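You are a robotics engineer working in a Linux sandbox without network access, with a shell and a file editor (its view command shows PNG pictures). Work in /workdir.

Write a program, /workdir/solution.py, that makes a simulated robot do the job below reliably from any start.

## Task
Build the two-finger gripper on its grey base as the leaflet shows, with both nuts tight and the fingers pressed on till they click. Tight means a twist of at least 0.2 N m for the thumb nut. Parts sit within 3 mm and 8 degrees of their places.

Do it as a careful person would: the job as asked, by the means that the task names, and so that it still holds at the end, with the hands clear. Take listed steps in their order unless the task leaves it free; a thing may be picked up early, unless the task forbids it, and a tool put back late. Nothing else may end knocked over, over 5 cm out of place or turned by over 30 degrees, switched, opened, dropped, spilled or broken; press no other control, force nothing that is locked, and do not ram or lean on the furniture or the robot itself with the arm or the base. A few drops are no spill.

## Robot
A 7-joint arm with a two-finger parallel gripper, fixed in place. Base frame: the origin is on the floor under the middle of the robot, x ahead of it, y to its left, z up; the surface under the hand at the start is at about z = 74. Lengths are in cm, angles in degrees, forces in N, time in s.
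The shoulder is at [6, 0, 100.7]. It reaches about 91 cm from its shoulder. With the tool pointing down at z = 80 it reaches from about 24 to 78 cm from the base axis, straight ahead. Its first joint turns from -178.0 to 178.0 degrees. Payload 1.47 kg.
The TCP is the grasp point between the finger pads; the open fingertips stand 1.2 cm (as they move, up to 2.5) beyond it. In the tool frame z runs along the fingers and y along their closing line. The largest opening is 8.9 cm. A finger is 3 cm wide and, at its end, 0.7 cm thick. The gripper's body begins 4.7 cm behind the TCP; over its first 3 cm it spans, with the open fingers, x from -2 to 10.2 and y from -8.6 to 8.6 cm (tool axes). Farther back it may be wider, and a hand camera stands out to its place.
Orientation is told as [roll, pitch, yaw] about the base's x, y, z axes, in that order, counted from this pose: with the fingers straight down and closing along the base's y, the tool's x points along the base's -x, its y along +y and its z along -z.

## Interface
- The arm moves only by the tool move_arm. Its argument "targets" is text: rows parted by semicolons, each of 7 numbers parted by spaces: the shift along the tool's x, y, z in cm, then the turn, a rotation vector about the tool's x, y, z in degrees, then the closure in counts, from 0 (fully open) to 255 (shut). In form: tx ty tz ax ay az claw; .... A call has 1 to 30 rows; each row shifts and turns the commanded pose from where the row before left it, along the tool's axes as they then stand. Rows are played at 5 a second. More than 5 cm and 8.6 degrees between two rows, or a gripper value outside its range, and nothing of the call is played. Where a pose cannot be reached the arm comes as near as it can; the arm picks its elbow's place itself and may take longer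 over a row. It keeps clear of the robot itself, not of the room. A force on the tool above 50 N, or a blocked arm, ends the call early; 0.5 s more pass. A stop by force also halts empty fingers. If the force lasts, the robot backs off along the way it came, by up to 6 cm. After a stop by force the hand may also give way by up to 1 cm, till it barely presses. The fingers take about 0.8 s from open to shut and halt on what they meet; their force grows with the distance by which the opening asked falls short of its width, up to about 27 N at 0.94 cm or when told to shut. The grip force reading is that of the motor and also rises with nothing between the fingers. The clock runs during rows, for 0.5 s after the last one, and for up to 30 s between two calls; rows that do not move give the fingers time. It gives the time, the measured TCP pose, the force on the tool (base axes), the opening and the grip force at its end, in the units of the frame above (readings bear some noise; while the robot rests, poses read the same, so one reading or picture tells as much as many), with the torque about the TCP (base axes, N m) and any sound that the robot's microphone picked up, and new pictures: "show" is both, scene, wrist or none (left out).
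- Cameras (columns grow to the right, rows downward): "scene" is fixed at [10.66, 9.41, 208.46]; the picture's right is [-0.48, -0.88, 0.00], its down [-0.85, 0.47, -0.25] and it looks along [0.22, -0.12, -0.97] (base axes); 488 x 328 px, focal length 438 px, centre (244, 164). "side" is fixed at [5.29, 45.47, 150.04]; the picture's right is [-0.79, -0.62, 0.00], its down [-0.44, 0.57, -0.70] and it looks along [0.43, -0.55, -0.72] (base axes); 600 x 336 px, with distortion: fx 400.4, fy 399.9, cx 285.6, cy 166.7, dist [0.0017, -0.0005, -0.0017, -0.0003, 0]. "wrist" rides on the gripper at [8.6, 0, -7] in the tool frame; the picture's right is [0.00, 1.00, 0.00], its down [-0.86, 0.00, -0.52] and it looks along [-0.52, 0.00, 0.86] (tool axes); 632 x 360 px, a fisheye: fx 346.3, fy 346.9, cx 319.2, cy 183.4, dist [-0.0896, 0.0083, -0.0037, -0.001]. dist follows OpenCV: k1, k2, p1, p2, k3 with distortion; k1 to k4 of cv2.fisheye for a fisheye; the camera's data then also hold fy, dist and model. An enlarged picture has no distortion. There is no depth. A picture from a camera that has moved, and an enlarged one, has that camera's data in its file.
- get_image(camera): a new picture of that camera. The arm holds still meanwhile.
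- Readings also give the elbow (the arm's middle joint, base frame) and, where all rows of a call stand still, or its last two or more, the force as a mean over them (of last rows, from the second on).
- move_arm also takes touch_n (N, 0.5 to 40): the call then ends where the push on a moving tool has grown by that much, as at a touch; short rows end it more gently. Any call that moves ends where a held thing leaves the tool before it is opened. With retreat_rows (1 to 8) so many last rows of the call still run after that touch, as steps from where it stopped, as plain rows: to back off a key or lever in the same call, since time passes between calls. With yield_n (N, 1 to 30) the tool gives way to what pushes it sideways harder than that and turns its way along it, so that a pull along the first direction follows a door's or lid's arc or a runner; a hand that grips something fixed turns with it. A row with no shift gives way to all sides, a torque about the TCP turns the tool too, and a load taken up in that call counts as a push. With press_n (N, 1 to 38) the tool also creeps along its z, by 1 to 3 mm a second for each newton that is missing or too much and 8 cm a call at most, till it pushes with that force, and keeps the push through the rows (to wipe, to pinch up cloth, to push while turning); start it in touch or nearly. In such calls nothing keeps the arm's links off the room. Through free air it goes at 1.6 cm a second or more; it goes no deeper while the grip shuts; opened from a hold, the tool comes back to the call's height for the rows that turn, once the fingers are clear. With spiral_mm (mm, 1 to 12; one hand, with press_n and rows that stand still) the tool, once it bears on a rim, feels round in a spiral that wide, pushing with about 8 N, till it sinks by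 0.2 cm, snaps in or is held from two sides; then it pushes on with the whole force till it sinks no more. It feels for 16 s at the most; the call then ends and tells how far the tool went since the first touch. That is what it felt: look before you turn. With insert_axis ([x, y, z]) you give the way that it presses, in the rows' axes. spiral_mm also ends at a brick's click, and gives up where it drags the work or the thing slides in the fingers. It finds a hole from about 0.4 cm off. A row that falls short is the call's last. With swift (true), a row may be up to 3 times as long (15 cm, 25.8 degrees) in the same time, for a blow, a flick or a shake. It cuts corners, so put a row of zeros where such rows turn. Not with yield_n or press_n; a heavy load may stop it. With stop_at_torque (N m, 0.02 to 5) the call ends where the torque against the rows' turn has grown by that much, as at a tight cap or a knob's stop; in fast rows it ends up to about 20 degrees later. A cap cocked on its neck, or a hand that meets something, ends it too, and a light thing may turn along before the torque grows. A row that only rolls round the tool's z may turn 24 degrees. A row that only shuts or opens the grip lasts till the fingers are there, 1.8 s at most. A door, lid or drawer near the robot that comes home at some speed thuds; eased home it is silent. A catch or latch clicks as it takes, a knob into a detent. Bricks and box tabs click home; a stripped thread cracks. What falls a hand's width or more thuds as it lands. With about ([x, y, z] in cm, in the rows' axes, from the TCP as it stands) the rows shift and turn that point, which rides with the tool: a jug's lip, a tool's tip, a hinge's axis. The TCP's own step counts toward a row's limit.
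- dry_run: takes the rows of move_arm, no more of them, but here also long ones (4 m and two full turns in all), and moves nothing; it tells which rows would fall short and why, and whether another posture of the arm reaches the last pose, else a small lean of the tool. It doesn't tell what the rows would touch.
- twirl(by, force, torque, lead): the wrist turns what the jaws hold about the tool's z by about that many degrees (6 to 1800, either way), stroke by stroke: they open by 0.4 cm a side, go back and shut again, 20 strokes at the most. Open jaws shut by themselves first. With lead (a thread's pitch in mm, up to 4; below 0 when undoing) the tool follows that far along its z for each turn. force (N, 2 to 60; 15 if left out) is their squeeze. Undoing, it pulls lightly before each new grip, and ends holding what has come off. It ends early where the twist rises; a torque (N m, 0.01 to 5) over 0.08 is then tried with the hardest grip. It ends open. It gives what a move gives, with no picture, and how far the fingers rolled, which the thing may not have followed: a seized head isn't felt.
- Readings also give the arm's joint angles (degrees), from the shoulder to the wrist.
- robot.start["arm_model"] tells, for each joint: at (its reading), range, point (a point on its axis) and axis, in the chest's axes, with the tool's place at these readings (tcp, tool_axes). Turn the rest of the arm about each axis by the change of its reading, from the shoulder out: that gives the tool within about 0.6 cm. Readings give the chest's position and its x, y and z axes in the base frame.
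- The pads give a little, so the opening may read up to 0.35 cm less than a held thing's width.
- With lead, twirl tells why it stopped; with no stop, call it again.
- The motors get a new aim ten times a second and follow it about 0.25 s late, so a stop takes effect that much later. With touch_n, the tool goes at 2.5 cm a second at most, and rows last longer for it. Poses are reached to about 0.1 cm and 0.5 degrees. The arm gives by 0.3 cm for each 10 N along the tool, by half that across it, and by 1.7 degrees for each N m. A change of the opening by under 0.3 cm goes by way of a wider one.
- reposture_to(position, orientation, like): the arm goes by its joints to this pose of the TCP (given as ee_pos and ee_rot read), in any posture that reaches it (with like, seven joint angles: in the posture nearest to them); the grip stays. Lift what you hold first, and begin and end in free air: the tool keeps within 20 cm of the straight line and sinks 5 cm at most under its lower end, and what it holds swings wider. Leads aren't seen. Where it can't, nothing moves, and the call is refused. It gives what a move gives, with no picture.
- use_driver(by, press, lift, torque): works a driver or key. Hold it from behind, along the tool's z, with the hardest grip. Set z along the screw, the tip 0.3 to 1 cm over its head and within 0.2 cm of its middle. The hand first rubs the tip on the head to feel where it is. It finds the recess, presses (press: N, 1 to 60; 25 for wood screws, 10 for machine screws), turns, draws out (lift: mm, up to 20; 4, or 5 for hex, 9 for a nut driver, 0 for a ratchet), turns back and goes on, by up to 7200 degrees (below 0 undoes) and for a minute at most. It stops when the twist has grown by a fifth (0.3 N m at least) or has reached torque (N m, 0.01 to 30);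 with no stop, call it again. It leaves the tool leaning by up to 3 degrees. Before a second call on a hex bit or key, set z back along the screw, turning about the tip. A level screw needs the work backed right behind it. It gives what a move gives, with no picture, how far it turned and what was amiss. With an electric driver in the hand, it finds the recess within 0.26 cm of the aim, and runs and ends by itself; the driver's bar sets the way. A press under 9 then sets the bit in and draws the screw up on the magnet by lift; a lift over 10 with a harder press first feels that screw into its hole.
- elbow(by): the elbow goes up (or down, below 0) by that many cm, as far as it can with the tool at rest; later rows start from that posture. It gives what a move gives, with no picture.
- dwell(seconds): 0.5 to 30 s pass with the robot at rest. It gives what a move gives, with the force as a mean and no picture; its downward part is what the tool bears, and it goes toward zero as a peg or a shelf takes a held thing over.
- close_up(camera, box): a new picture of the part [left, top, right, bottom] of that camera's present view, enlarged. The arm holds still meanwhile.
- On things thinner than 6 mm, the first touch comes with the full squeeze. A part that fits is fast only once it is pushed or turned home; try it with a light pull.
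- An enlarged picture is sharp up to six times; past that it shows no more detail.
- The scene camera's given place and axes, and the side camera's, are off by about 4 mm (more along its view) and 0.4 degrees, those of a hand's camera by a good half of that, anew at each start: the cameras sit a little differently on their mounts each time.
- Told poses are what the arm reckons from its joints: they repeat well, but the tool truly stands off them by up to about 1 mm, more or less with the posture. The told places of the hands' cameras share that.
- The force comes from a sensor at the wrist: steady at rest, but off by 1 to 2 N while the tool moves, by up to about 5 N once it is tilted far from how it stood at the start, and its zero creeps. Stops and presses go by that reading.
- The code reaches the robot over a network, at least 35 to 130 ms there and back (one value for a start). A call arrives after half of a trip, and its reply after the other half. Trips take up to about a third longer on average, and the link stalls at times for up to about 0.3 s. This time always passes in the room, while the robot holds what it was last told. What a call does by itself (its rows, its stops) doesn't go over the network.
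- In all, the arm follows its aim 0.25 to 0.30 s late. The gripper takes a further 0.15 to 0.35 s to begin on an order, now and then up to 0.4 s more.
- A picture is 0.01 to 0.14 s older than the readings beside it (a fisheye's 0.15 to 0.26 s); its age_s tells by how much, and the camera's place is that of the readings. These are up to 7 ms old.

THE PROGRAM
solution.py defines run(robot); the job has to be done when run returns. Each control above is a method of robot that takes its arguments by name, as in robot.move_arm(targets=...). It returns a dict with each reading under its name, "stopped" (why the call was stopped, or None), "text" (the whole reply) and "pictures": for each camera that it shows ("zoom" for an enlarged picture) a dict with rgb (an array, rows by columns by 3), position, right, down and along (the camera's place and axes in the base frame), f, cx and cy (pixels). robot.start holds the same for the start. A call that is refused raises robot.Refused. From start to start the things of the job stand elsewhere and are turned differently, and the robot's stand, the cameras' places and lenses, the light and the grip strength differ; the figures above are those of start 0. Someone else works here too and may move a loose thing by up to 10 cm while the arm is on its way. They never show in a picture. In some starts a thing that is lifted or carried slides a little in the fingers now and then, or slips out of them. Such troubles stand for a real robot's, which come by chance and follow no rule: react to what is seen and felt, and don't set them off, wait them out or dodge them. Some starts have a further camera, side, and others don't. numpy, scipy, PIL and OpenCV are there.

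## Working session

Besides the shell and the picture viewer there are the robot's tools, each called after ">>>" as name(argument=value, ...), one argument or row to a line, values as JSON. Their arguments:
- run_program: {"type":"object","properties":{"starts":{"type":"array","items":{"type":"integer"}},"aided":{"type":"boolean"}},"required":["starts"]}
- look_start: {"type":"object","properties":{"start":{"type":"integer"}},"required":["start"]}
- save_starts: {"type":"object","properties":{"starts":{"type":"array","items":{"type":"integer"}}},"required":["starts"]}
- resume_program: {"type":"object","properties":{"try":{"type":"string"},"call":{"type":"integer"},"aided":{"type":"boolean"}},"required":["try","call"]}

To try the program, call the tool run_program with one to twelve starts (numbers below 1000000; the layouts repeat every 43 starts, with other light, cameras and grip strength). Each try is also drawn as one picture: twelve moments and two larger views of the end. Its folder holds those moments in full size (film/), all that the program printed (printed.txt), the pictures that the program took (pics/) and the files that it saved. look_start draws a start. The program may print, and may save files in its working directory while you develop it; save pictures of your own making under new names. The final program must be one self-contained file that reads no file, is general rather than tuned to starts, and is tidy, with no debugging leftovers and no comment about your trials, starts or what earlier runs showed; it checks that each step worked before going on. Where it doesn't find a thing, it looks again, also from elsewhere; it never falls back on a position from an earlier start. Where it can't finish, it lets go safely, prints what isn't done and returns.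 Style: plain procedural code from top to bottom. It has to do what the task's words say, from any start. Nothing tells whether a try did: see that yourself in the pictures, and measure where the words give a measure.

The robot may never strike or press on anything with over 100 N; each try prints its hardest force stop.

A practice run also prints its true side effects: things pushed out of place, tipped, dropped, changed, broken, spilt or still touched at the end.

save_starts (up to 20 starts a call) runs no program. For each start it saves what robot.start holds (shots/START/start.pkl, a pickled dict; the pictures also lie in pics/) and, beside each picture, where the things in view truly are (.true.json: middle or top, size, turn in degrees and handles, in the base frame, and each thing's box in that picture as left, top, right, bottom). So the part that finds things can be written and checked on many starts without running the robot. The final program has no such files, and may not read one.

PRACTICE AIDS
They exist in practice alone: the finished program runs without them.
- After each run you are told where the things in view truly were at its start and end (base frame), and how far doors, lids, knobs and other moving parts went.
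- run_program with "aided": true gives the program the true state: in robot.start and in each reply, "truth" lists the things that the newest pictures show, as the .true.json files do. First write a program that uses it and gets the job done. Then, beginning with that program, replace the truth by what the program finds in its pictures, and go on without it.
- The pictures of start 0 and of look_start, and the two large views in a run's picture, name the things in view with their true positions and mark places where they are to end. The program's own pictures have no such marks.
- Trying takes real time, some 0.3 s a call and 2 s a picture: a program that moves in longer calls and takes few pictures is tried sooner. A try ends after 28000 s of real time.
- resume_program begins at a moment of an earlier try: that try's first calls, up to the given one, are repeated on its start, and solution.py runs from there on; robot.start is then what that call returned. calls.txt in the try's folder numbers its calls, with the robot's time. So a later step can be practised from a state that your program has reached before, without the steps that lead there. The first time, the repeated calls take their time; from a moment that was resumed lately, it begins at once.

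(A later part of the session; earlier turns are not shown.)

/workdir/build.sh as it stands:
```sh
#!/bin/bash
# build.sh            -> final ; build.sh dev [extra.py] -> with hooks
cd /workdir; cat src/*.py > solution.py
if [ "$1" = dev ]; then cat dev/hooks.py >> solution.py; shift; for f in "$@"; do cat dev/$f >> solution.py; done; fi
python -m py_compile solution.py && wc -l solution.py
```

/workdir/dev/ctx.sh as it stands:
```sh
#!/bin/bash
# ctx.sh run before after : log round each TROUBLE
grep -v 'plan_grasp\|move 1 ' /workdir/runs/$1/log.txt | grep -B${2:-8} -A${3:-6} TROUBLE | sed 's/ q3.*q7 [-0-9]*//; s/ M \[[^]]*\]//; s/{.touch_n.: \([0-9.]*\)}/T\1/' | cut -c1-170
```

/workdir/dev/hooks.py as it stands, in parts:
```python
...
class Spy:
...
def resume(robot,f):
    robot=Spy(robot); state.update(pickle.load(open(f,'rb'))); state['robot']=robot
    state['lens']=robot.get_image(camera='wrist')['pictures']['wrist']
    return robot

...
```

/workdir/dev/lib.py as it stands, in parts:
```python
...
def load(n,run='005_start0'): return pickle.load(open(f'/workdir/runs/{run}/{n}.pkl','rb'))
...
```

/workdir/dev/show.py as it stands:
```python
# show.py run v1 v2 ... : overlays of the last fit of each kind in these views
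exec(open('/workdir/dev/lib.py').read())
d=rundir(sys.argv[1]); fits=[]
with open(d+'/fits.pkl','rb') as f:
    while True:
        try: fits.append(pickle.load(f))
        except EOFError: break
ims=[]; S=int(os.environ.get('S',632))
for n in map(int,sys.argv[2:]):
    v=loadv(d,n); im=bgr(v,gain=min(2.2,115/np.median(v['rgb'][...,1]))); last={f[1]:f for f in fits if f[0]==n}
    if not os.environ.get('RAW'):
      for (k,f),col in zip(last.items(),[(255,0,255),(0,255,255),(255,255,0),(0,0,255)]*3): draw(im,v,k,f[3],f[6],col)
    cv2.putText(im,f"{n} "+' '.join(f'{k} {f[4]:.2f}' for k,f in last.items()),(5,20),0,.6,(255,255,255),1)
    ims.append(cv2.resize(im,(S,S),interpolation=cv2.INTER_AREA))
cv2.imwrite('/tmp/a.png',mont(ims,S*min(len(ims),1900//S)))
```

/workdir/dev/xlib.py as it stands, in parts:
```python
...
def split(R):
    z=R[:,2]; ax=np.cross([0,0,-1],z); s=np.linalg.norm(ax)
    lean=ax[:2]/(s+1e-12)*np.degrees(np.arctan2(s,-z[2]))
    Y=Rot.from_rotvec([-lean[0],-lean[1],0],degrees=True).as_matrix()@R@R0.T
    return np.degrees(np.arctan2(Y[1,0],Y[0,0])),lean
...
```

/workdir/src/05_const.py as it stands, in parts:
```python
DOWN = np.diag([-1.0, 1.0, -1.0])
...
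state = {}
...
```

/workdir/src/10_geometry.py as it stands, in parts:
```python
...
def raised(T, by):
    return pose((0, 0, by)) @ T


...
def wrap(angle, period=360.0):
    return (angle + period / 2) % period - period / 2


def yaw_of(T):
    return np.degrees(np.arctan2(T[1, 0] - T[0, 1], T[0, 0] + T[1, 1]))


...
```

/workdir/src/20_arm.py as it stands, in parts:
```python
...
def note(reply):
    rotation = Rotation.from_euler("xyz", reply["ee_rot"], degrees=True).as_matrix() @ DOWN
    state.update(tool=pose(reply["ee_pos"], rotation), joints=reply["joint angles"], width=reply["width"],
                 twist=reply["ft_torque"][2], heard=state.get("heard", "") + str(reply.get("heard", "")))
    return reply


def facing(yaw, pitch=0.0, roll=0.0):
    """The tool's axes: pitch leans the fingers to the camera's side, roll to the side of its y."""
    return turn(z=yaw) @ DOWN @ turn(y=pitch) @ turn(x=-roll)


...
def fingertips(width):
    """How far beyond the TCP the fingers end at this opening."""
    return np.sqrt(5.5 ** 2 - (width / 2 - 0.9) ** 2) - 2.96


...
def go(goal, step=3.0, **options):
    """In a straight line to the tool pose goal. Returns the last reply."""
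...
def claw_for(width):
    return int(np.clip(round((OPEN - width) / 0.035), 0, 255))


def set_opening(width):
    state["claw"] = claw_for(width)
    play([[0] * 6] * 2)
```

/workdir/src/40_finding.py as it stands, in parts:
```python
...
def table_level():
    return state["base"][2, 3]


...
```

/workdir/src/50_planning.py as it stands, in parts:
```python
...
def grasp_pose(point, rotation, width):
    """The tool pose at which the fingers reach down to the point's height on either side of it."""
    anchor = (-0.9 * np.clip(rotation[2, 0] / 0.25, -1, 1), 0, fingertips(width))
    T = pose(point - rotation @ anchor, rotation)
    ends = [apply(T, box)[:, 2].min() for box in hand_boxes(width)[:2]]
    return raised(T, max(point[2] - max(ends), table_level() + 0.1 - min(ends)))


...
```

```bash
cd /workdir/dev; S=474 python show.py 020_start2 48 49 50 51 && cp /tmp/a.png /tmp/b.png; S=474 python show.py 020_start4 46 47 48 49 50 51 52 53; cd ..;  dev/ctx.sh 020_start4 10 12 | grep -v TRUTH
```

```text
[199 t362]    -> 27.51 -6.69 2.28 | 0.0 0.0 -46.1 (5.71, (0, 0, -0.25), True) stretch 56.1
[200 t365]   . move 8  26.59 -5.89 13.43 F [-0.43, -0.28, 0.12] w 6.72 g 0.1 
[201 t366]   . repo   27.52 -6.66 12.94 F [-0.3, -0.4, 0.1] w 6.72 g 0.1 
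[202 t368]   . move 2  27.50 -6.67 12.96 F [-0.16, -0.3, -0.21] w 7.03 g 0.0 
[203 t368]    search cover v 46 [0.78, 0.1, 0.1] [-0.12  0.03 -0.05]
[203 t368]    -> 27.40 -6.76 2.28 | 0.0 0.0 -46.3 (5.71, (0, 0, -0.25), True) stretch 55.9
[204 t373]   . move 12 T6 27.42 -6.76 3.85 F [-0.15, -0.18, -0.3] w 7.03 g 0.0 
[205 t375]   . move 8 T5 27.45 -6.76 2.28 F [0.14, -0.25, -0.29] w 7.03 g 0.1 
[206 t377]   . move 2  27.53 -6.59 2.83 F [-0.78, -0.12, 4.85] w 0.0 g 18.3 
[207 t379]   . move 2  27.51 -6.62 2.78 F [0.07, -0.18, -0.09] w 7.03 g 0.0 
[207 t379] TROUBLE the fingers don't close properly on the cover
[208 t381]   . move 8  27.42 -6.71 12.93 F [-0.11, -0.17, -0.11] w 7.03 g 0.0 
[208 t381] find_again cover
[209 t385]   . repo   25.52 -7.99 19.76 F [0.0, -1.1, 0.0] w 7.03 g 0.1 
[212 t388]   . repo   27.21 -9.02 19.82 F [-0.1, -0.7, 0.2] w 7.03 g 0.1 
[214 t389] take cover
[214 t389]    -> 30.35 -3.85 2.28 | 0.0 0.0 -46.1 (5.71, (0, 0, -0.25), True) stretch 60.0
[215 t392]   . repo   30.36 -3.87 13.00 F [0.1, -0.5, -0.5] w 7.03 g 0.1 
[216 t393]   . move 2  30.31 -3.86 13.00 F [0.15, -0.39, -0.22] w 7.03 g 0.1 
[217 t393]    search cover v 49 [0.78, 0.11, 0.11] [-0.05  0.04 -0.08]
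[217 t393]    -> 30.28 -3.85 2.28 | 0.0 0.0 -46.1 (5.71, (0, 0, -0.25), True) stretch 60.0
[218 t398]   . move 12 T6 30.34 -3.85 3.86 F [-0.03, -0.41, -0.22] w 7.03 g 0.1 
[219 t400]   . move 8 T5 30.35 -3.83 2.31 F [0.05, -0.23, -0.25] w 7.03 g 0.0 
[220 t403]   . move 2  30.42 -3.74 2.82 F [-0.79, -0.28, 4.69] w 0.0 g 17.8 
[221 t405]   . move 2  30.42 -3.76 2.77 F [-0.12, -0.25, 0.19] w 7.08 g 0.1 
[221 t405] TROUBLE the fingers don't close properly on the cover
[222 t407]   . move 8  30.33 -3.87 12.98 F [-0.32, -0.27, -0.09] w 7.08 g 0.1 
[222 t407] find_again cover
[223 t410]   . repo   27.35 -5.64 19.61 F [-0.1, -1.2, -0.3] w 7.08 g 0.2 
[226 t414]   . repo   29.89 -7.26 19.63 F [-0.2, -0.8, -0.4] w 7.08 g 0.1 
[228 t415] take cover
[228 t415]    -> 30.32 -3.89 2.28 | 0.0 0.0 -46.1 (5.71, (0, 0, -0.25), True) stretch 60.0
[229 t418]   . repo   30.38 -3.85 12.91 F [0.2, -0.2, -0.2] w 7.08 g 0.0 
[230 t419]   . move 2  30.28 -3.89 12.99 F [0.35, -0.25, -0.28] w 7.08 g 0.1 
[231 t419]    search cover v 52 [0.77, 0.11, 0.1] [-0.    0.06 -0.07]
[231 t419]    -> 30.28 -3.85 2.28 | 0.0 0.0 -46.1 (5.71, (0, 0, -0.25), True) stretch 60.0
[232 t424]   . move 12 T6 30.24 -3.83 3.89 F [0.09, -0.01, -0.23] w 7.08 g 0.0 
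```

View /tmp/b.png

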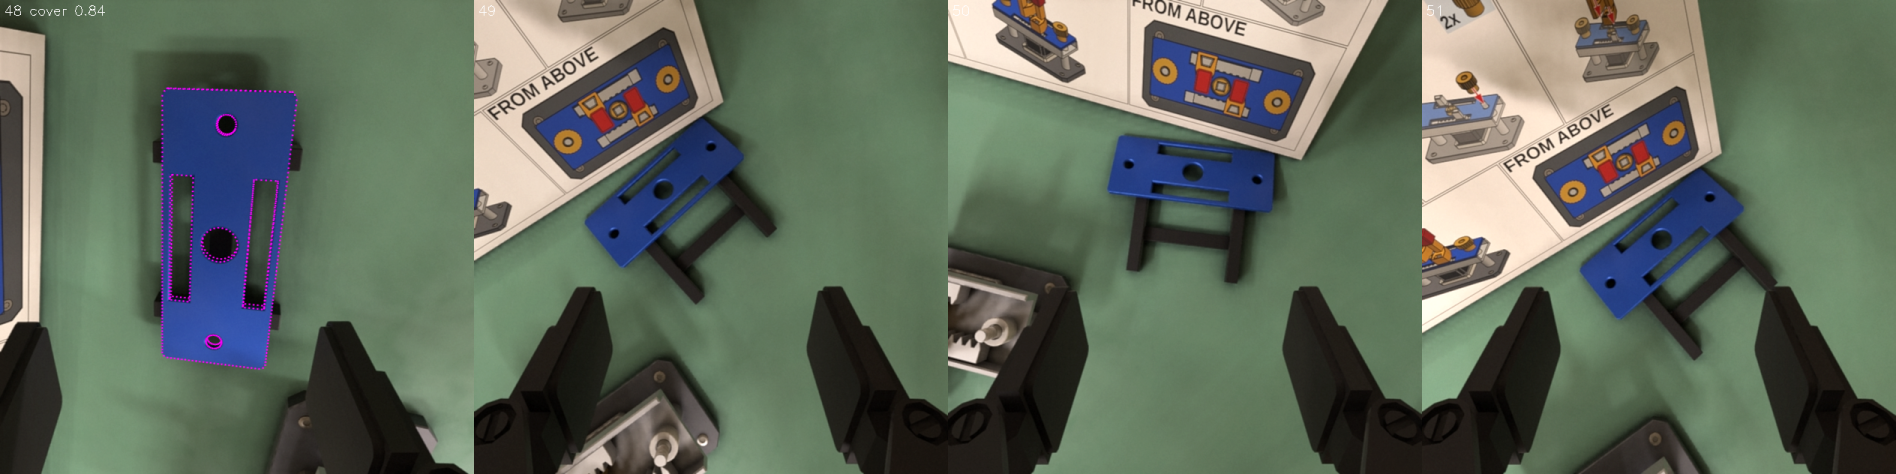

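View /tmp/a.png

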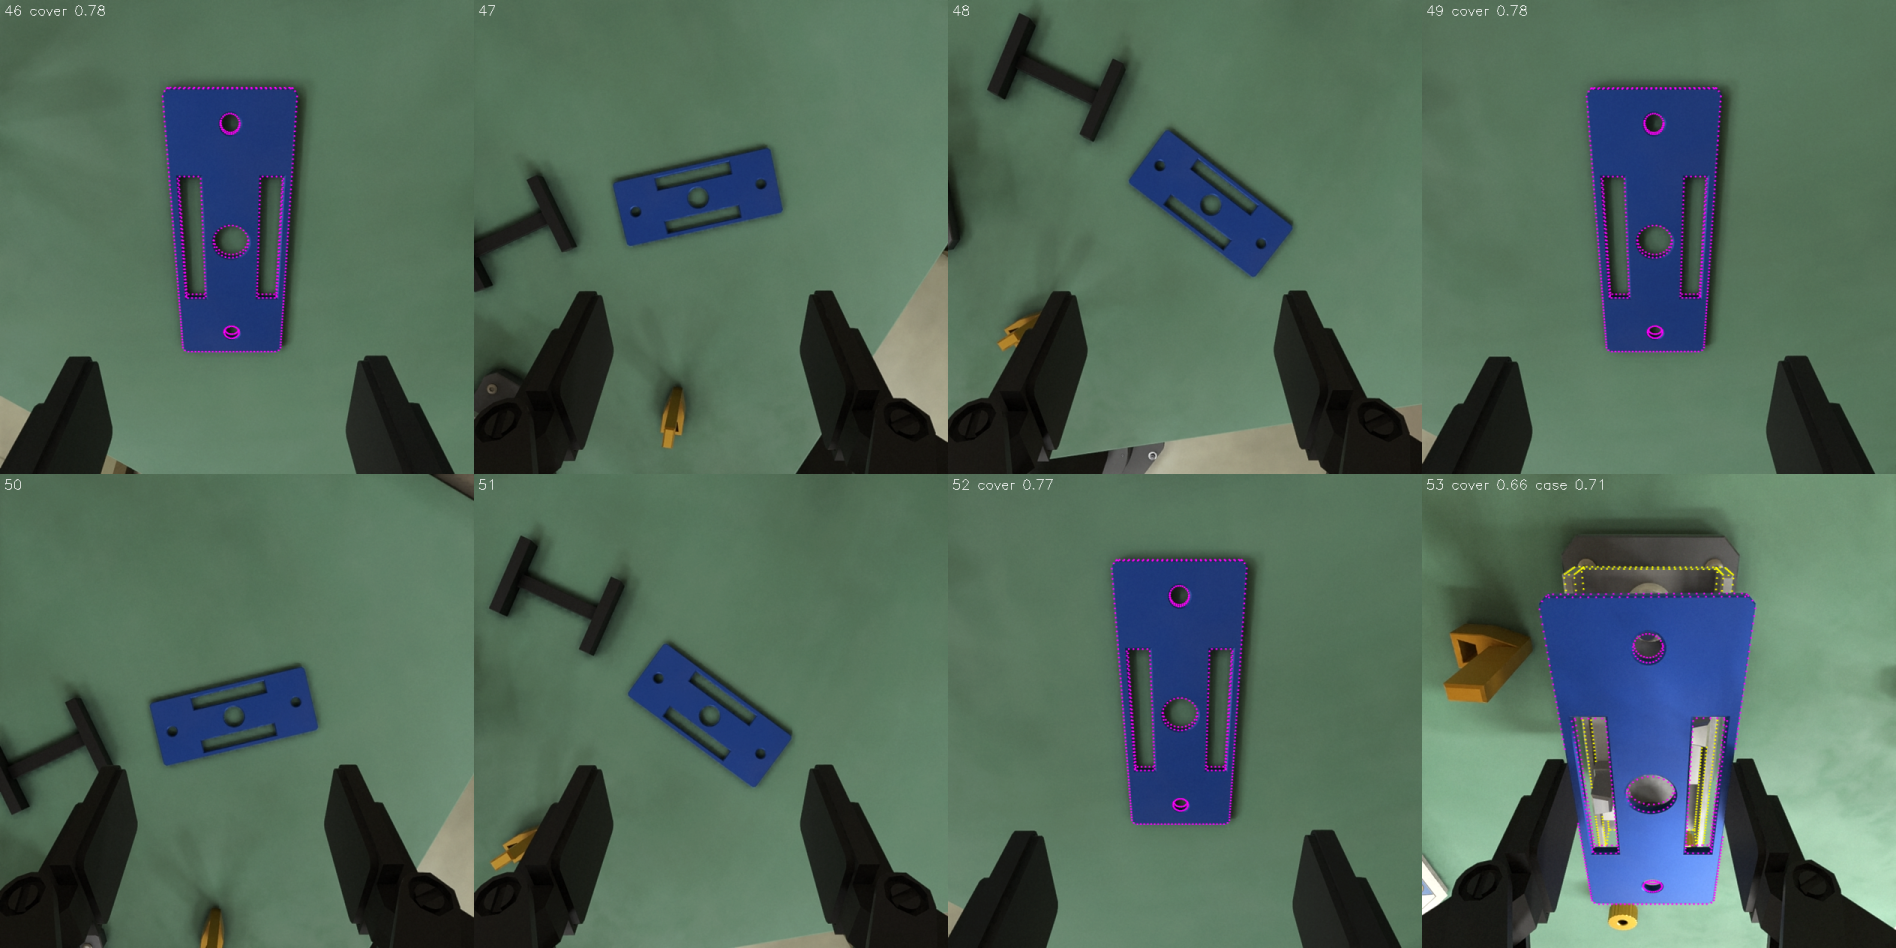

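```bash
cd /workdir; sed -n 200,216p runs/020_start2/calls.txt | cut -c1-200; grep -v 'move 1 ' runs/020_start4/log.txt | sed -n '/take cover/,$p' | head -24 | cut -c1-200;  grep -v 'move 1 ' runs/020_start4/log.txt | sed -n '/\[232 t424/,$p' | head -14 | cut -c1-200
cat > dev/x5.py <<'E'

def run(robot):
    robot=Spy(robot); r=robot.get_image(camera='wrist'); state['robot']=robot; note(robot.start)
    cv2.imwrite('p0.png',r['pictures']['wrist']['rgb'][...,::-1])
    for t in r.get('truth') or []:
        if 'cover' in t['name']: print(t)
    for i,w in enumerate((6.4,5.9,5.5,5.0,4.0)):
        r=robot.move_arm(targets=f'0 0 0 0 0 0 {claw_for(w)}',show='wrist')
        cv2.imwrite(f'p{i+1}.png',r['pictures']['wrist']['rgb'][...,::-1])
        for t in r.get('truth') or []:
            if 'cover' in t['name']: print(w,t['centre'],t['tilt'],t['yaw'],r['ee_pos'],r['width'],r['wrist_force'])
E
./build.sh dev x5.py
```

```text
200 386.1 s move_arm
201 386.2 s close_up
202 387.7 s move_arm
203 392.4 s move_arm
204 394.2 s move_arm
205 395.7 s move_arm
206 395.8 s close_up
207 398.4 s reposture_to
208 401.1 s move_arm
209 401.2 s close_up
210 405.8 s move_arm
211 408.6 s move_arm
212 410.5 s move_arm
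213 412.6 s move_arm
214 414.8 s move_arm
215 416.6 s reposture_to
216 417.5 s move_arm
[188 t333] take cover
[188 t333] plan_grasp cover
[188 t333]    -> 20.07 7.90 3.53 | 6.6 21.3 -33.8 (5.71, (-1.2, 0, -0.25), False) stretch 64.2
[189 t337]   . repo   19.80 7.24 13.35 F [-0.3, -0.2, -0.3] M [-0.01, -0.04, -0.03] w 1.84 g 0.0 q3 24 q7 -83 
[190 t339]   . move 2  19.79 7.24 13.35 F [-0.32, -0.09, -0.06] M [-0.05, -0.06, -0.03] w 7.08 g 0.0 q3 24 q7 -83 
[191 t339]    search cover v 45 [0.85, 0.12, 0.11] [ 0.03  0.02 -0.04]
[191 t339] plan_grasp cover
[191 t339]    -> 18.03 9.19 3.35 | 9.4 20.5 -34.3 (5.71, (1.2, 0, -0.25), False) stretch 63.1
[192 t343]   . move 11 {'touch_n': 6} 18.01 9.19 5.63 F [-0.08, 0.09, -0.04] M [-0.07, -0.04, -0.02] w 7.08 g 0.1 q3 21 q7 -84 
[193 t346]   . move 10 {'touch_n': 5} 18.04 9.18 3.45 F [-0.36, -0.2, -0.01] M [-0.06, -0.05, -0.03] w 7.08 g 0.1 q3 21 q7 -85 
[194 t348]   . move 2  18.03 9.26 3.52 F [-0.63, -0.05, 1.4] M [-0.05, -0.06, -0.05] w 5.71 g 24.0 q3 21 q7 -85 
[194 t348] put_down
[195 t350]   . move 8  18.00 9.19 13.53 F [-0.46, -0.43, -0.28] M [-0.07, -0.09, -0.05] w 5.71 g 24.0 q3 22 q7 -82 
[196 t353]   . repo   26.54 -5.86 13.39 F [-0.4, -0.4, -0.3] M [-0.02, -0.06, -0.04] w 5.71 g 24.1 q3 -14 q7 -102 
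[197 t358]   . move 12 {'touch_n': 5} 26.54 -5.94 4.11 F [-0.41, -0.62, -0.52] M [0.0, -0.05, -0.03] w 5.71 g 23.6 q3 -11 q7 -108 
[198 t361]   . move 13 {'touch_n': 3} 26.54 -5.88 2.75 F [-0.2, -0.4, 0.0] M [-0.02, -0.07, -0.05] w 5.71 g 24.0 q3 -10 q7 -109 stopped in row 12: touch
[199 t362]   . move 2  26.54 -5.88 2.75 F [-0.5, -0.45, 0.17] M [0.02, -0.08, -0.05] w 6.72 g 0.1 q3 -10 q7 -109 
[199 t362] take cover
[199 t362] plan_grasp cover
[199 t362]    -> 27.51 -6.69 2.28 | 0.0 0.0 -46.1 (5.71, (0, 0, -0.25), True) stretch 56.1
[200 t365]   . move 8  26.59 -5.89 13.43 F [-0.43, -0.28, 0.12] M [-0.02, -0.07, -0.05] w 6.72 g 0.1 q3 -12 q7 -102 
[201 t366]   . repo   27.52 -6.66 12.94 F [-0.3, -0.4, 0.1] M [0.03, -0.03, -0.01] w 6.72 g 0.1 q3 1 q7 -77 
[202 t368]   . move 2  27.50 -6.67 12.96 F [-0.16, -0.3, -0.21] M [0.01, -0.03, 0.0] w 7.03 g 0.0 q3 1 q7 -77 
[203 t368]    search cover v 46 [0.78, 0.1, 0.1] [-0.12  0.03 -0.05]
[232 t424]   . move 12 {'touch_n': 6} 30.24 -3.83 3.89 F [0.09, -0.01, -0.23] M [0.0, 0.02, 0.0] w 7.08 g 0.0 q3 2 q7 -77 
[233 t426]   . move 8 {'touch_n': 5} 30.25 -3.79 2.29 F [0.1, -0.27, -0.35] M [0.03, 0.02, 0.0] w 7.08 g 0.0 q3 2 q7 -77 
[234 t428]   . move 2  30.25 -3.78 2.31 F [-0.05, -0.2, 1.0] M [-0.13, -0.01, 0.02] w 5.69 g 24.2 q3 2 q7 -77 
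[234 t428] build_in
[234 t428] line_up 0 0
[235 t430]   . move 8  30.25 -3.83 12.93 F [-0.11, -0.36, -0.83] M [0.02, -0.01, 0.0] w 5.69 g 23.5 q3 2 q7 -77 
[236 t434]   . repo   0.05 0.02 12.96 F [0.1, -0.2, -1.2] M [0.01, 0.01, 0.0] w 5.69 g 23.3 q3 -26 q7 72 
[237 t436]   . move 4 {'touch_n': 6} 0.07 -0.03 11.30 F [-0.04, -0.23, -0.88] M [0.02, -0.02, 0.01] w 5.69 g 23.8 q3 -25 q7 72 
[238 t436]    fit cover v 53 0.65 [-0.05  0.07 -0.04] [ 0.2 -0.1 -0.1]
[238 t436]    fit cover v 53 0.66 [-0.05  0.08 -0.04] [ 0.1 -0.1 -0.1]
[238 t436]    fit case v 53 0.71 [-0.02 -0.03 -0.05] [ 0.  0. -0.]
[239 t437]   . move 4 {'touch_n': 5} 0.11 0.04 10.96 F [0.27, -0.32, -0.95] M [0.04, 0.03, 0.01] w 5.69 g 24.0 q3 -25 q7 72 
[239 t437] insert
[240 t441]   . move 15 {'touch_n': 6} 0.16 0.10 8.81 F [-0.1, -0.6, 0.3] M [0.03, 0.03, 0.02] w 5.69 g 23.8 q3 -24 q7 72 stopped in row 14: touch
1278 solution.py
```

>>> resume_program(
  try="020_start2",
  call=211,
  aided=true,
)

```text
start 2: the program ran to its end; ended at 416 s after 6 calls; force stops 0; side effects: grip cover is still touched; picture: runs/021_start2/film.png
truly, at the start (base frame, cm): gear motor middle [53.4, 63.9, 76.8], turned 131.0 degrees; gear case middle [31.8, 67.4, 74.9], turned -149.0 degrees; brass pinion middle [44.5, 36.4, 75.1], turned 17.0 degrees; slotted cover middle [68.7, 42.6, 75.4], turned -39.0 degrees; spacer tube middle [38.8, 53.9, 75.8], turned 58.0 degrees; guide roller middle [64.0, 22.4, 74.6], turned 6.0 degrees; toothed slide middle [49.7, 31.0, 75.6], turned 98.0 degrees; finger sleeve middle [34.6, 51.6, 75.2], turned -20.0 degrees; spacer tube middle [27.1, 56.0, 75.8], turned -42.0 degrees; guide roller middle [13.6, 58.1, 74.6], turned 127.0 degrees; toothed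 slide middle [38.3, 33.2, 75.6], turned -56.0 degrees; finger sleeve middle [30.0, 46.1, 75.2], turned -70.0 degrees; thumb nut middle [43.0, 42.6, 75.2], turned 7.0 degrees; gripper finger middle [73.0, 16.7, 77.1], turned -135.0 degrees; thumb nut middle [37.8, 62.4, 75.2], turned 75.0 degrees; gripper finger middle [17.6, 51.0, 77.1], turned 32.0 degrees
truly, at the end (base frame, cm): gear motor middle [50.3, 47.4, 77.8], turned -135.0 degrees; gear case middle [50.2, 47.4, 79.5], turned -45.0 degrees; brass pinion middle [50.3, 47.4, 80.3], turned 136.0 degrees; slotted cover middle [69.4, 43.3, 75.4], turned -37.0 degrees; spacer tube middle [46.2, 51.4, 76.8], turned 164.0 degrees; guide roller middle [46.3, 51.3, 79.8], turned 125.0 degrees; toothed slide middle [50.6, 49.5, 80.8], turned -45.0 degrees; finger sleeve middle [34.6, 51.6, 75.2], turned -20.0 degrees; spacer tube middle [54.2, 43.4, 76.8], turned -162.0 degrees; guide roller middle [54.1, 43.4, 79.8], turned -10.0 degrees; toothed slide middle [50.0, 45.3, 80.8], turned 135.0 degrees; finger sleeve middle [30.0, 46.1, 75.2], turned -70.0 degrees; thumb nut middle [43.0, 42.6, 75.2], turned 7.0 degrees; gripper finger middle [73.0, 16.7, 77.1], turned -135.0 degrees; thumb nut middle [37.8, 62.4, 75.2], turned 75.0 degrees; gripper finger middle [17.6, 51.0, 77.1], turned 32.0 degrees
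{'name': 'slotted cover', 'centre': [68.7, 42.6, 75.4], 'size': [14.0, 5.7, 0.4], 'yaw': -39.0, 'tilt': 0, 'foot_top_z': [75.2, 75.6]}
6.4 [68.7, 42.6, 75.4] 0 -39.0 [68.66, 42.22, 76.98] 6.4 [0.0, -0.4, 0.4]
5.9 [68.7, 42.6, 75.4] 0 -39.0 [68.66, 42.22, 76.99] 5.92 [0.2, -0.3, 0.4]
5.5 [68.7, 42.5, 75.4] 0 -38.0 [68.67, 42.23, 77.02] 5.68 [-0.1, -0.3, 0.6]
5.0 [69.1, 43.0, 75.4] 0 -37.0 [68.79, 42.29, 77.51] 5.2 [-0.2, -0.5, 0.0]
4.0 [69.4, 43.3, 75.4] 0 -37.0 [68.82, 42.32, 77.57] 4.16 [0.2, -0.3, 1.8]
```

>>> resume_program(
  try="020_start4",
  call=205,
  aided=true,
)

```text
start 4: the program ran to its end; ended at 381 s after 6 calls; force stops 0; side effects: grip cover is still touched; picture: runs/022_start4/film.png
truly, at the start (base frame, cm): gear motor middle [52.4, 48.7, 76.8], turned -72.0 degrees; gear case middle [32.7, 61.5, 74.9], turned -143.0 degrees; brass pinion middle [65.3, 9.3, 75.1], turned -156.0 degrees; slotted cover middle [73.3, 29.4, 75.4], turned -79.0 degrees; spacer tube middle [35.3, 37.5, 75.8], turned -15.0 degrees; guide roller middle [33.0, 40.8, 74.6], turned 34.0 degrees; toothed slide middle [64.1, 22.1, 75.6], turned 72.0 degrees; finger sleeve middle [40.6, 25.2, 75.2], turned -29.0 degrees; spacer tube middle [27.3, 44.8, 75.8], turned -124.0 degrees; guide roller middle [16.8, 46.6, 74.6], turned -165.0 degrees; toothed slide middle [47.2, 16.3, 75.6], turned -168.0 degrees; finger sleeve middle [35.4, 25.6, 75.2], turned -23.0 degrees; thumb nut middle [39.8, 54.5, 75.2], turned 99.0 degrees; gripper finger middle [54.6, 19.2, 77.1], turned 68.0 degrees; thumb nut middle [43.0, 44.5, 75.2], turned -31.0 degrees; gripper finger middle [61.4, 41.0, 77.1], turned -48.0 degrees
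truly, at the end (base frame, cm): gear motor middle [53.8, 36.8, 77.8], turned 135.0 degrees; gear case middle [53.7, 36.8, 79.5], turned 135.0 degrees; brass pinion middle [53.8, 36.8, 80.3], turned 135.0 degrees; slotted cover middle [68.3, 12.6, 74.2], turned -91.0 degrees; spacer tube middle [57.7, 32.8, 76.8], turned -165.0 degrees; guide roller middle [57.7, 32.8, 79.8], turned -72.0 degrees; toothed slide middle [54.2, 38.8, 80.8], turned -45.0 degrees; finger sleeve middle [40.6, 25.2, 75.2], turned -29.0 degrees; spacer tube middle [49.7, 40.7, 76.8], turned -49.0 degrees; guide roller middle [49.8, 40.7, 79.8], turned -103.0 degrees; toothed slide middle [53.5, 34.7, 80.8], turned 135.0 degrees; finger sleeve middle [35.4, 25.6, 75.2], turned -23.0 degrees; thumb nut middle [39.8, 54.5, 75.2], turned 99.0 degrees; gripper finger middle [54.6, 19.2, 77.1], turned 68.0 degrees; thumb nut middle [43.0, 44.5, 75.2], turned -31.0 degrees; gripper finger middle [61.4, 41.0, 77.1], turned -48.0 degrees
{'name': 'slotted cover', 'centre': [68.4, 12.6, 74.2], 'size': [14.0, 5.7, 0.4], 'yaw': -91.0, 'tilt': 0, 'foot_top_z': [74.0, 74.4]}
6.4 [68.4, 12.6, 74.2] 0 -91.0 [68.29, 12.59, 76.27] 6.43 [0.3, -0.3, -0.3]
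5.9 [68.4, 12.6, 74.2] 0 -91.0 [68.29, 12.59, 76.27] 5.96 [0.3, -0.1, -0.2]
5.5 [68.3, 12.6, 74.2] 0 -91.0 [68.29, 12.59, 76.29] 5.69 [0.3, -0.4, 0.3]
5.0 [68.3, 12.6, 74.2] 0 -91.0 [68.29, 12.58, 76.29] 5.69 [0.1, -0.2, 0.2]
4.0 [68.3, 12.6, 74.2] 0 -91.0 [68.29, 12.58, 76.3] 5.69 [0.1, -0.3, -0.1]
```

```bash
cd /workdir
python - <<'E'
import cv2,numpy as np
ims=[cv2.convertScaleAbs(cv2.imread(f'/workdir/runs/021_start2/p{i}.png'),alpha=1.5) for i in (0,3,4,5)]
cv2.imwrite('/tmp/a.png',np.vstack([np.hstack(ims[:2]),np.hstack(ims[2:])]))
E
cat runs/021_start2/log.txt | cut -c1-250
```

```text
[2 t411]   . move 1 {'show': 'wrist'} [68.66, 42.22, 76.98] F [0.0, -0.35, 0.21] M [0.07, 0.0, 0.03] w 6.4 g 0.0 q3 -4 q7 74 
[3 t412]   . move 1 {'show': 'wrist'} [68.66, 42.22, 76.99] F [0.1, -0.29, 0.36] M [0.08, 0.03, 0.03] w 5.92 g 0.5 q3 -4 q7 74 
[4 t413]   . move 1 {'show': 'wrist'} [68.67, 42.23, 77.02] F [0.06, -0.25, 0.55] M [0.1, -0.02, 0.01] w 5.68 g 3.4 q3 -4 q7 74 
[5 t414]   . move 1 {'show': 'wrist'} [68.79, 42.29, 77.51] F [-0.34, -0.59, 1.75] M [0.1, -0.03, 0.03] w 5.2 g 0.0 q3 -4 q7 74 stopped in row 1: the held thing left the tool
[6 t416]   . move 1 {'show': 'wrist'} [68.82, 42.32, 77.57] F [-0.03, -0.41, 1.01] M [0.11, -0.02, 0.03] w 4.16 g 1.8 q3 -4 q7 74 
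```

View /tmp/a.png

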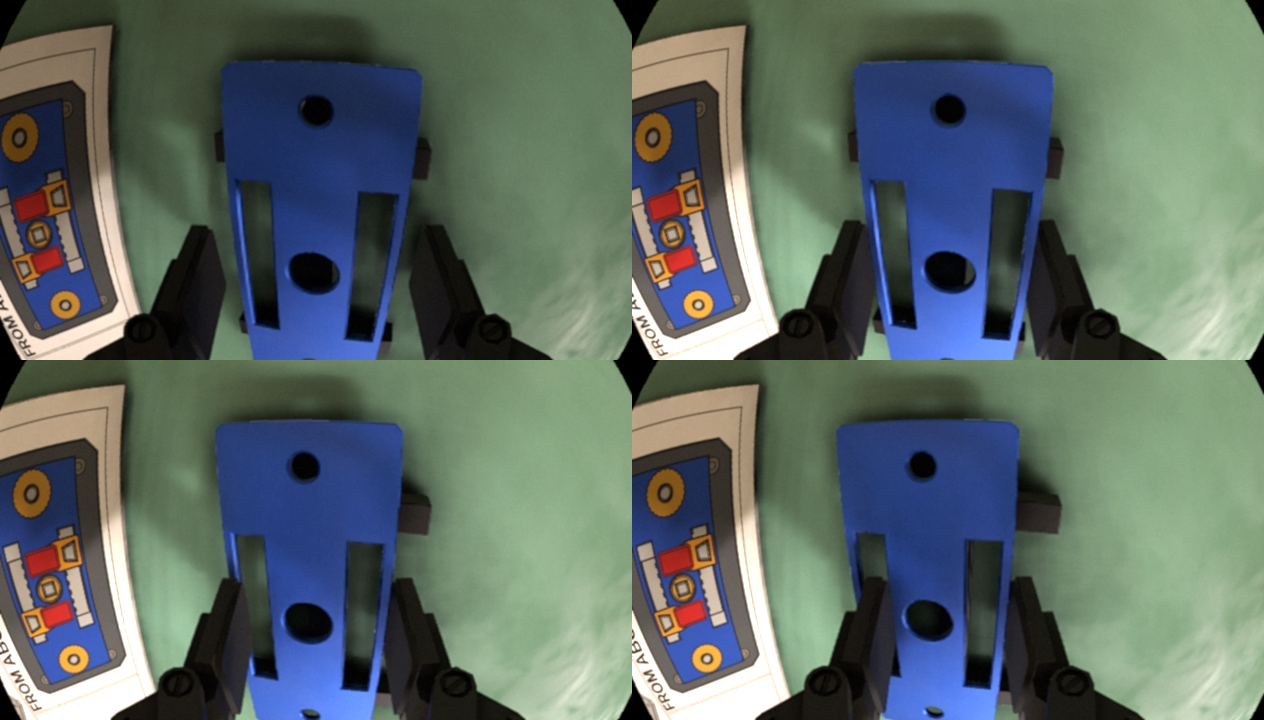

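```bash
cd /workdir; cat > dev/x5.py <<'E'

def cov(r=None):
    r=state['robot'].get_image(camera='scene')
    t=[t for t in r.get('truth') or [] if 'cover' in t['name']]
    if not t:
        r=state['robot'].get_image(camera='wrist'); t=[t for t in r.get('truth') or [] if 'cover' in t['name']]
    return t[0]
def run(robot):
    robot=resume(robot,'/workdir/runs/020_start4/state187.pkl'); note(robot.start); state['aim']=state['tool']; state['claw']=claw_for(7.0); state['held']=None
    R=state['aim'][:3,:3]
    print('table',table_level())
    for w in (7.0,6.2):
        set_opening(w); go(raised(state['aim'],-0.8),step=0.05,touch_n=2)
        print('touch',w,state['width'],state['tool'][2,3]-74,fingertips(state['width']))
        go(raised(state['aim'],0.5))
    for dz,stages in ((0.1,(0,)),(0.1,(5.5,0)),(0.2,(0,)),(0.2,(5.5,0)),(0.03,(5.5,0)),(0.15,(0,)),(0.1,(6.0,0)),(0.1,(0,)),(0.1,(4.7,)),(0.1,(5.5,0))):
        set_opening(7.0); go(raised(state['aim'],1.5))
        t=cov(); T=grasp_pose(np.r_[t['centre'][:2],70],facing(t['yaw']+180*(abs(wrap(t['yaw']-yaw_of(R@DOWN)))>90)),5.71); T[2,3]=74+dz+fingertips(5.71)
        go(raised(T,1.5)); go(T,step=0.3)
        out=[]
        for w in stages:
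            set_opening(w); out.append((w,state['width'],round(state['tool'][2,3]-T[2,3],2)))
        if state['width']>5: go(raised(T,2)); out.append(state['width']); go(T,step=0.3)
        print(dz,out)
    set_opening(7); go(raised(state['aim'],5))
E
ls runs/020_start4/state*; ./build.sh dev x5.py
```

```text
runs/020_start4/state113.pkl
runs/020_start4/state128.pkl
runs/020_start4/state143.pkl
runs/020_start4/state158.pkl
runs/020_start4/state173.pkl
runs/020_start4/state188.pkl
runs/020_start4/state243.pkl
runs/020_start4/state258.pkl
runs/020_start4/state322.pkl
runs/020_start4/state337.pkl
runs/020_start4/state401.pkl
runs/020_start4/state419.pkl
runs/020_start4/state434.pkl
runs/020_start4/state449.pkl
runs/020_start4/state467.pkl
runs/020_start4/state51.pkl
runs/020_start4/state67.pkl
runs/020_start4/state83.pkl
runs/020_start4/state98.pkl
1292 solution.py
```

>>> resume_program(
  try="020_start4",
  call=205,
  aided=true,
)

```text
start 4: the program crashed; ended at 375 s after 0 calls; force stops 0; side effects: none; picture: runs/023_start4/film.png
truly, at the start (base frame, cm): gear motor middle [52.4, 48.7, 76.8], turned -72.0 degrees; gear case middle [32.7, 61.5, 74.9], turned -143.0 degrees; brass pinion middle [65.3, 9.3, 75.1], turned -156.0 degrees; slotted cover middle [73.3, 29.4, 75.4], turned -79.0 degrees; spacer tube middle [35.3, 37.5, 75.8], turned -15.0 degrees; guide roller middle [33.0, 40.8, 74.6], turned 34.0 degrees; toothed slide middle [64.1, 22.1, 75.6], turned 72.0 degrees; finger sleeve middle [40.6, 25.2, 75.2], turned -29.0 degrees; spacer tube middle [27.3, 44.8, 75.8], turned -124.0 degrees; guide roller middle [16.8, 46.6, 74.6], turned -165.0 degrees; toothed slide middle [47.2, 16.3, 75.6], turned -168.0 degrees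; finger sleeve middle [35.4, 25.6, 75.2], turned -23.0 degrees; thumb nut middle [39.8, 54.5, 75.2], turned 99.0 degrees; gripper finger middle [54.6, 19.2, 77.1], turned 68.0 degrees; thumb nut middle [43.0, 44.5, 75.2], turned -31.0 degrees; gripper finger middle [61.4, 41.0, 77.1], turned -48.0 degrees
truly, at the end (base frame, cm): gear motor middle [53.8, 36.8, 77.8], turned 135.0 degrees; gear case middle [53.7, 36.8, 79.5], turned 135.0 degrees; brass pinion middle [53.8, 36.8, 80.3], turned 135.0 degrees; slotted cover middle [68.4, 12.6, 74.2], turned -91.0 degrees; spacer tube middle [57.7, 32.8, 76.8], turned -165.0 degrees; guide roller middle [57.7, 32.8, 79.8], turned -72.0 degrees; toothed slide middle [54.2, 38.8, 80.8], turned -45.0 degrees; finger sleeve middle [40.6, 25.2, 75.2], turned -29.0 degrees; spacer tube middle [49.7, 40.7, 76.8], turned -49.0 degrees; guide roller middle [49.8, 40.7, 79.8], turned -103.0 degrees; toothed slide middle [53.5, 34.7, 80.8], turned 135.0 degrees; finger sleeve middle [35.4, 25.6, 75.2], turned -23.0 degrees; thumb nut middle [39.8, 54.5, 75.2], turned 99.0 degrees; gripper finger middle [54.6, 19.2, 77.1], turned 68.0 degrees; thumb nut middle [43.0, 44.5, 75.2], turned -31.0 degrees; gripper finger middle [61.4, 41.0, 77.1], turned -48.0 degrees
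Traceback (most recent call last):
  File "solution.py", line 1276, in run
    robot=resume(robot,'/workdir/runs/020_start4/state187.pkl'); note(robot.start); state['aim']=state['tool']; state['claw']=claw_for(7.0); state['held']=None
  File "solution.py", line 1260, in resume
    robot=Spy(robot); state.update(pickle.load(open(f,'rb'))); state['robot']=robot
                                               ~~~~^^^^^^^^
FileNotFoundError: [Errno 2] No such file or directory: '/workdir/runs/020_start4/state187.pkl'
```

```bash
cd /workdir; sed -i 's/state187/state188/' dev/x5.py; ./build.sh dev x5.py
```

```text
1292 solution.py
```

>>> resume_program(
  try="020_start4",
  call=205,
  aided=true,
)

```text
start 4: the program ran to its end; ended at 501 s after 88 calls; force stops 0; side effects: none; picture: runs/024_start4/film.png
truly, at the start (base frame, cm): gear motor middle [52.4, 48.7, 76.8], turned -72.0 degrees; gear case middle [32.7, 61.5, 74.9], turned -143.0 degrees; brass pinion middle [65.3, 9.3, 75.1], turned -156.0 degrees; slotted cover middle [73.3, 29.4, 75.4], turned -79.0 degrees; spacer tube middle [35.3, 37.5, 75.8], turned -15.0 degrees; guide roller middle [33.0, 40.8, 74.6], turned 34.0 degrees; toothed slide middle [64.1, 22.1, 75.6], turned 72.0 degrees; finger sleeve middle [40.6, 25.2, 75.2], turned -29.0 degrees; spacer tube middle [27.3, 44.8, 75.8], turned -124.0 degrees; guide roller middle [16.8, 46.6, 74.6], turned -165.0 degrees; toothed slide middle [47.2, 16.3, 75.6], turned -168.0 degrees; finger sleeve middle [35.4, 25.6, 75.2], turned -23.0 degrees; thumb nut middle [39.8, 54.5, 75.2], turned 99.0 degrees; gripper finger middle [54.6, 19.2, 77.1], turned 68.0 degrees; thumb nut middle [43.0, 44.5, 75.2], turned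 -31.0 degrees; gripper finger middle [61.4, 41.0, 77.1], turned -48.0 degrees
truly, at the end (base frame, cm): gear motor middle [53.8, 36.8, 77.8], turned 135.0 degrees; gear case middle [53.7, 36.8, 79.5], turned 135.0 degrees; brass pinion middle [53.8, 36.8, 80.3], turned 135.0 degrees; slotted cover middle [68.7, 12.7, 74.2], turned -91.0 degrees; spacer tube middle [57.7, 32.8, 76.8], turned -165.0 degrees; guide roller middle [57.7, 32.8, 79.8], turned -72.0 degrees; toothed slide middle [54.2, 38.8, 80.8], turned -45.0 degrees; finger sleeve middle [40.6, 25.2, 75.2], turned -29.0 degrees; spacer tube middle [49.7, 40.7, 76.8], turned -49.0 degrees; guide roller middle [49.8, 40.7, 79.8], turned -103.0 degrees; toothed slide middle [53.5, 34.7, 80.8], turned 135.0 degrees; finger sleeve middle [35.4, 25.6, 75.2], turned -23.0 degrees; thumb nut middle [39.8, 54.5, 75.2], turned 99.0 degrees; gripper finger middle [54.6, 19.2, 77.1], turned 68.0 degrees; thumb nut middle [43.0, 44.5, 75.2], turned -31.0 degrees; gripper finger middle [61.4, 41.0, 77.1], turned -48.0 degrees
table 73.9872383836094
touch 7.0 7.03 1.8900000000000006 1.87857158673921
touch 6.2 6.24 2.049999999999997 2.0720572333788096
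0.1 [(0, 5.69, np.float64(-0.02)), 5.69]
0.1 [(5.5, 5.69, np.float64(-0.02)), (0, 5.69, np.float64(-0.01)), 5.69]
0.2 [(0, 0.0, np.float64(0.46))]
0.2 [(5.5, 5.47, np.float64(-0.03)), (0, 4.24, np.float64(0.03))]
0.03 [(5.5, 5.71, np.float64(0.08)), (0, 5.71, np.float64(0.09)), 5.71]
0.15 [(0, 2.76, np.float64(0.21))]
0.1 [(6.0, 6.0, np.float64(0.01)), (0, 5.71, np.float64(0.03)), 5.69]
0.1 [(0, 5.69, np.float64(-0.04)), 5.69]
0.1 [(4.7, 5.69, np.float64(-0.0)), 5.69]
0.1 [(5.5, 5.71, np.float64(-0.03)), (0, 5.69, np.float64(-0.01)), 5.69]
```

```bash
cd /workdir
ls shots; cat dev/t3.py; python - <<'E'
import json,glob,numpy as np
for s in range(20):
    fs=glob.glob(f'/workdir/shots/{s}/pics/*scene.true.json')
    if not fs: continue
    d=json.load(open(fs[0])); d=d if isinstance(d,list) else d.get('things',d)
    out=[]
    for t in d:
        c=np.array(t['centre'] if 'centre' in t else t['middle']); v=c[:2]-(6,0); r=np.hypot(*v); b=np.degrees(np.arctan2(v[1],v[0]))
        if 'cover' in t['name'] or r>70: out.append(f"{t['name'].split()[-1]} r{r:.1f} rel{(t['yaw']-b+90)%180-90:.0f}")
    print(s,len(d),out)
E
```

```text
0
1
10
11
12
13
14
15
16
17
18
19
2
3
4
5
6
7
8
9
exec(open('/workdir/dev/lib.py').read())
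for s in (2,3,6,9,10,12):
    st=pickle.load(open(rundir(f'009_start{s}')+'/state.pkl','rb')); state.update(st,built={},held=None); state['table']=state['ground']==0
    out=[]; t0=time.time()
    for th in st['loose']:
        state['loose']=[o for o in st['loose'] if o is not th]
        try:
            tool,w,c,direct=plan_grasp(*th)
            out.append(f"{th[0]}{'' if direct else '!'} w{w} tilt{180-tilt_of(tool):.0f} q{wrist_roll(tool):.0f} d{danger(danger_maps(),tool,hand_points(w+SPARE)):.0f}")
        except Trouble as e: out.append(str(e))
    print(s,round(time.time()-t0,1),' | '.join(out))
0 16 ['cover r54.8 rel-68']
1 16 ['cover r67.9 rel-48']
2 16 ['motor r79.6 rel78', 'case r72.2 rel-38', 'cover r75.8 rel-73', 'nut r70.0 rel12']
3 16 ['cover r61.3 rel-54']
4 16 ['cover r73.4 rel77']
5 16 ['cover r72.3 rel-31']
6 16 ['cover r70.9 rel-87', 'roller r70.2 rel-21', 'tube r74.0 rel77', 'roller r77.3 rel55']
7 16 ['cover r60.0 rel85']
8 16 ['motor r71.7 rel81', 'cover r67.8 rel-82', 'tube r71.2 rel-52', 'nut r79.4 rel20']
9 16 ['case r75.3 rel67', 'cover r75.3 rel-73', 'roller r70.4 rel-15', 'finger r79.6 rel70']
10 16 ['pinion r81.6 rel-83', 'cover r74.2 rel-64', 'finger r74.3 rel51']
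11 16 ['case r70.3 rel-55', 'cover r71.7 rel-54', 'nut r74.9 rel-43', 'finger r73.9 rel-77']
12 16 ['cover r48.8 rel-75']
13 16 ['cover r74.7 rel-35']
14 16 ['cover r62.3 rel-67']
15 16 ['cover r73.2 rel-61']
16 16 ['case r72.3 rel79', 'cover r72.1 rel-75', 'roller r75.5 rel77', 'slide r70.6 rel-17']
17 16 ['case r75.2 rel-5', 'cover r70.5 rel-46', 'slide r70.1 rel-81', 'nut r73.2 rel-89']
18 16 ['cover r54.3 rel-74']
19 16 ['case r72.3 rel-41', 'cover r59.8 rel78']
```

```bash
cd /workdir; for s in 0 6 7; do echo == $s; dev/ctx.sh 020_start$s 8 9; done
```

```text
== 0
[123 t224]   . repo   -24.05 -14.47 12.51 F [0.0, 0.1, 0.2] w 6.62 g 0.1 
[124 t226]   . move 2  -24.07 -14.49 12.52 F [-0.05, 0.04, 0.08] w 3.24 g 0.0 
[125 t226]    search roller v 33 [0.74, 0.74, 0.74, 0.25] [ 0.01 -0.01  0.04]
[125 t226]    -> -24.05 -14.44 2.87 | 0.0 0.0 -59.8 (1.86, (0, 0, 0.22), True) stretch 25.7
[126 t230]   . move 10 T6 -24.04 -14.46 4.82 F [-0.09, 0.03, 0.16] w 3.24 g 0.0 
[127 t233]   . move 9 T5 -24.04 -14.45 2.90 F [-0.12, 0.03, 0.14] w 3.24 g 0.1 
[128 t234]   . move 2  -24.05 -14.44 2.91 F [-0.18, 0.08, 0.24] w 0.0 g 21.9 
[129 t236]   . move 2  -24.05 -14.44 2.91 F [-0.2, 0.09, 0.23] w 3.2 g 0.1 
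[129 t236] TROUBLE the fingers don't close properly on the roller
[129 t236] TRUTH case [-0.07  0.02  5.62] yaw 0.2 tilt 0 [78.7, 80.4]
[130 t238]   . move 7  -24.03 -14.47 12.57 F [-0.38, -0.04, 0.24] w 3.2 g 0.1 
[130 t238] find_again roller
[131 t240]   . repo   -24.59 -8.41 19.04 F [-0.2, 0.1, 0.0] w 3.2 g 0.0 
[134 t242]   . repo   -29.01 -11.02 19.04 F [-0.1, 0.0, 0.0] w 3.2 g 0.0 
[136 t243] take roller
[136 t243]    -> -30.45 -11.43 2.80 | 0.0 0.0 -74.8 (1.86, (0, 0, 0.22), True) stretch 31.8
[137 t246]   . repo   -30.39 -11.37 12.53 F [-0.1, 0.0, 0.2] w 3.2 g 0.1 
[138 t247]   . move 2  -30.40 -11.36 12.57 F [-0.07, -0.01, 0.23] w 3.2 g 0.1 
== 6
[322 t659]   . repo   -21.24 2.96 13.86 F [-0.6, 0.1, 0.7] w 3.36 g 0.1 
[323 t660]   . move 2  -21.18 3.01 13.82 F [-0.57, 0.11, 0.38] w 3.89 g 0.0 
[324 t660]    search nut v 57 [0.68, 0.15, 0.11] [0.04 0.02 0.01]
[324 t660]    -> -21.13 3.04 3.59 | 0.0 0.0 -74.9 (2.55, (0, 0, 1.0), True) stretch 59.5
[325 t665]   . move 10 T6 -21.17 3.04 6.01 F [-0.68, 0.22, 0.39] w 3.89 g 0.1 
[326 t668]   . move 11 T5 -21.19 3.07 3.54 F [-0.63, 0.21, 0.36] w 3.89 g 0.1 
[327 t669]   . move 2  -21.20 3.06 3.54 F [-0.61, 0.31, 0.53] w 0.0 g 18.9 
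[328 t671]   . move 2  -21.19 3.07 3.54 F [-0.62, 0.3, 0.64] w 3.89 g 0.1 
[328 t671] TROUBLE the fingers don't close properly on the nut
[328 t671] TRUTH nut [-30.24   4.9    1.31] yaw -156.9 tilt 0 [74.0, 76.4]
[328 t671] TRUTH nut [-5.7  -0.09  8.11] yaw 73.1 tilt 0 [80.8, 83.2]
[329 t673]   . move 8  -21.18 3.08 13.85 F [-0.72, 0.15, 0.88] w 3.89 g 0.1 
[329 t673] find_again nut
[330 t675]   . repo   -21.40 -0.17 19.74 F [-1.0, -0.5, 1.3] w 3.89 g 0.1 
[333 t679]   . repo   -18.84 0.74 19.76 F [-1.6, 0.3, 1.2] w 3.89 g 0.1 
[335 t680] take nut
[335 t680]    -> -30.26 5.04 3.56 | 3.7 6.3 -59.9 (2.55, (0, 0, 1.0), False) stretch 62.0
[336 t682]   . repo   -30.30 5.06 13.96 F [-0.8, 0.3, 0.9] w 3.89 g 0.0 
== 7
[99 t172]   . repo   -18.58 8.33 12.51 F [0.5, -0.3, 0.1] w 5.11 g 0.0 
[100 t173]   . move 2  -18.58 8.33 12.53 F [0.47, -0.09, -0.07] w 6.91 g 0.1 
[101 t173]    search case v 27 [0.74, 0.16, 0.14] [-0.   -0.01 -0.01]
[101 t173]    -> -18.59 8.33 2.48 | -0.0 -0.0 -145.5 (5.66, (0, 0, 0.35), True) stretch 58.8
[102 t178]   . move 10 T6 -18.55 8.30 5.27 F [0.29, -0.1, -0.02] w 6.91 g 0.1 
[103 t181]   . move 12 T5 -18.55 8.33 2.48 F [0.56, -0.28, -0.04] w 6.91 g 0.0 
[104 t183]   . move 2  -18.74 8.57 3.01 F [0.89, 0.31, 4.22] w 0.41 g 25.9 
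[105 t186]   . move 2  -18.72 8.56 3.01 F [0.57, -0.18, 0.09] w 6.91 g 0.1 
[105 t186] TROUBLE the fingers don't close properly on the case
[105 t186] TRUTH motor [-0.06  0.06  3.87] yaw -180.0 tilt 0 [75.0, 80.5]
[106 t188]   . move 8  -18.60 8.36 12.54 F [0.53, -0.39, 0.07] w 6.91 g 0.1 
[106 t188] find_again case
[107 t189]   . repo   -18.89 5.30 19.79 F [0.3, -0.3, -0.1] w 6.91 g 0.1 
[110 t193]   . repo   -16.52 6.20 19.79 F [0.2, -0.5, -0.1] w 6.91 g 0.1 
[112 t194] take case
[112 t194]    -> -24.54 7.83 2.49 | -0.0 -0.0 -144.1 (5.66, (0, 0, 0.35), True) stretch 60.4
[113 t198]   . repo   -24.53 7.81 12.52 F [0.6, -0.4, -0.2] w 6.91 g 0.2 
[114 t199]   . move 2  -24.54 7.86 12.52 F [0.42, 0.05, -0.18] w 6.91 g 0.1 
```

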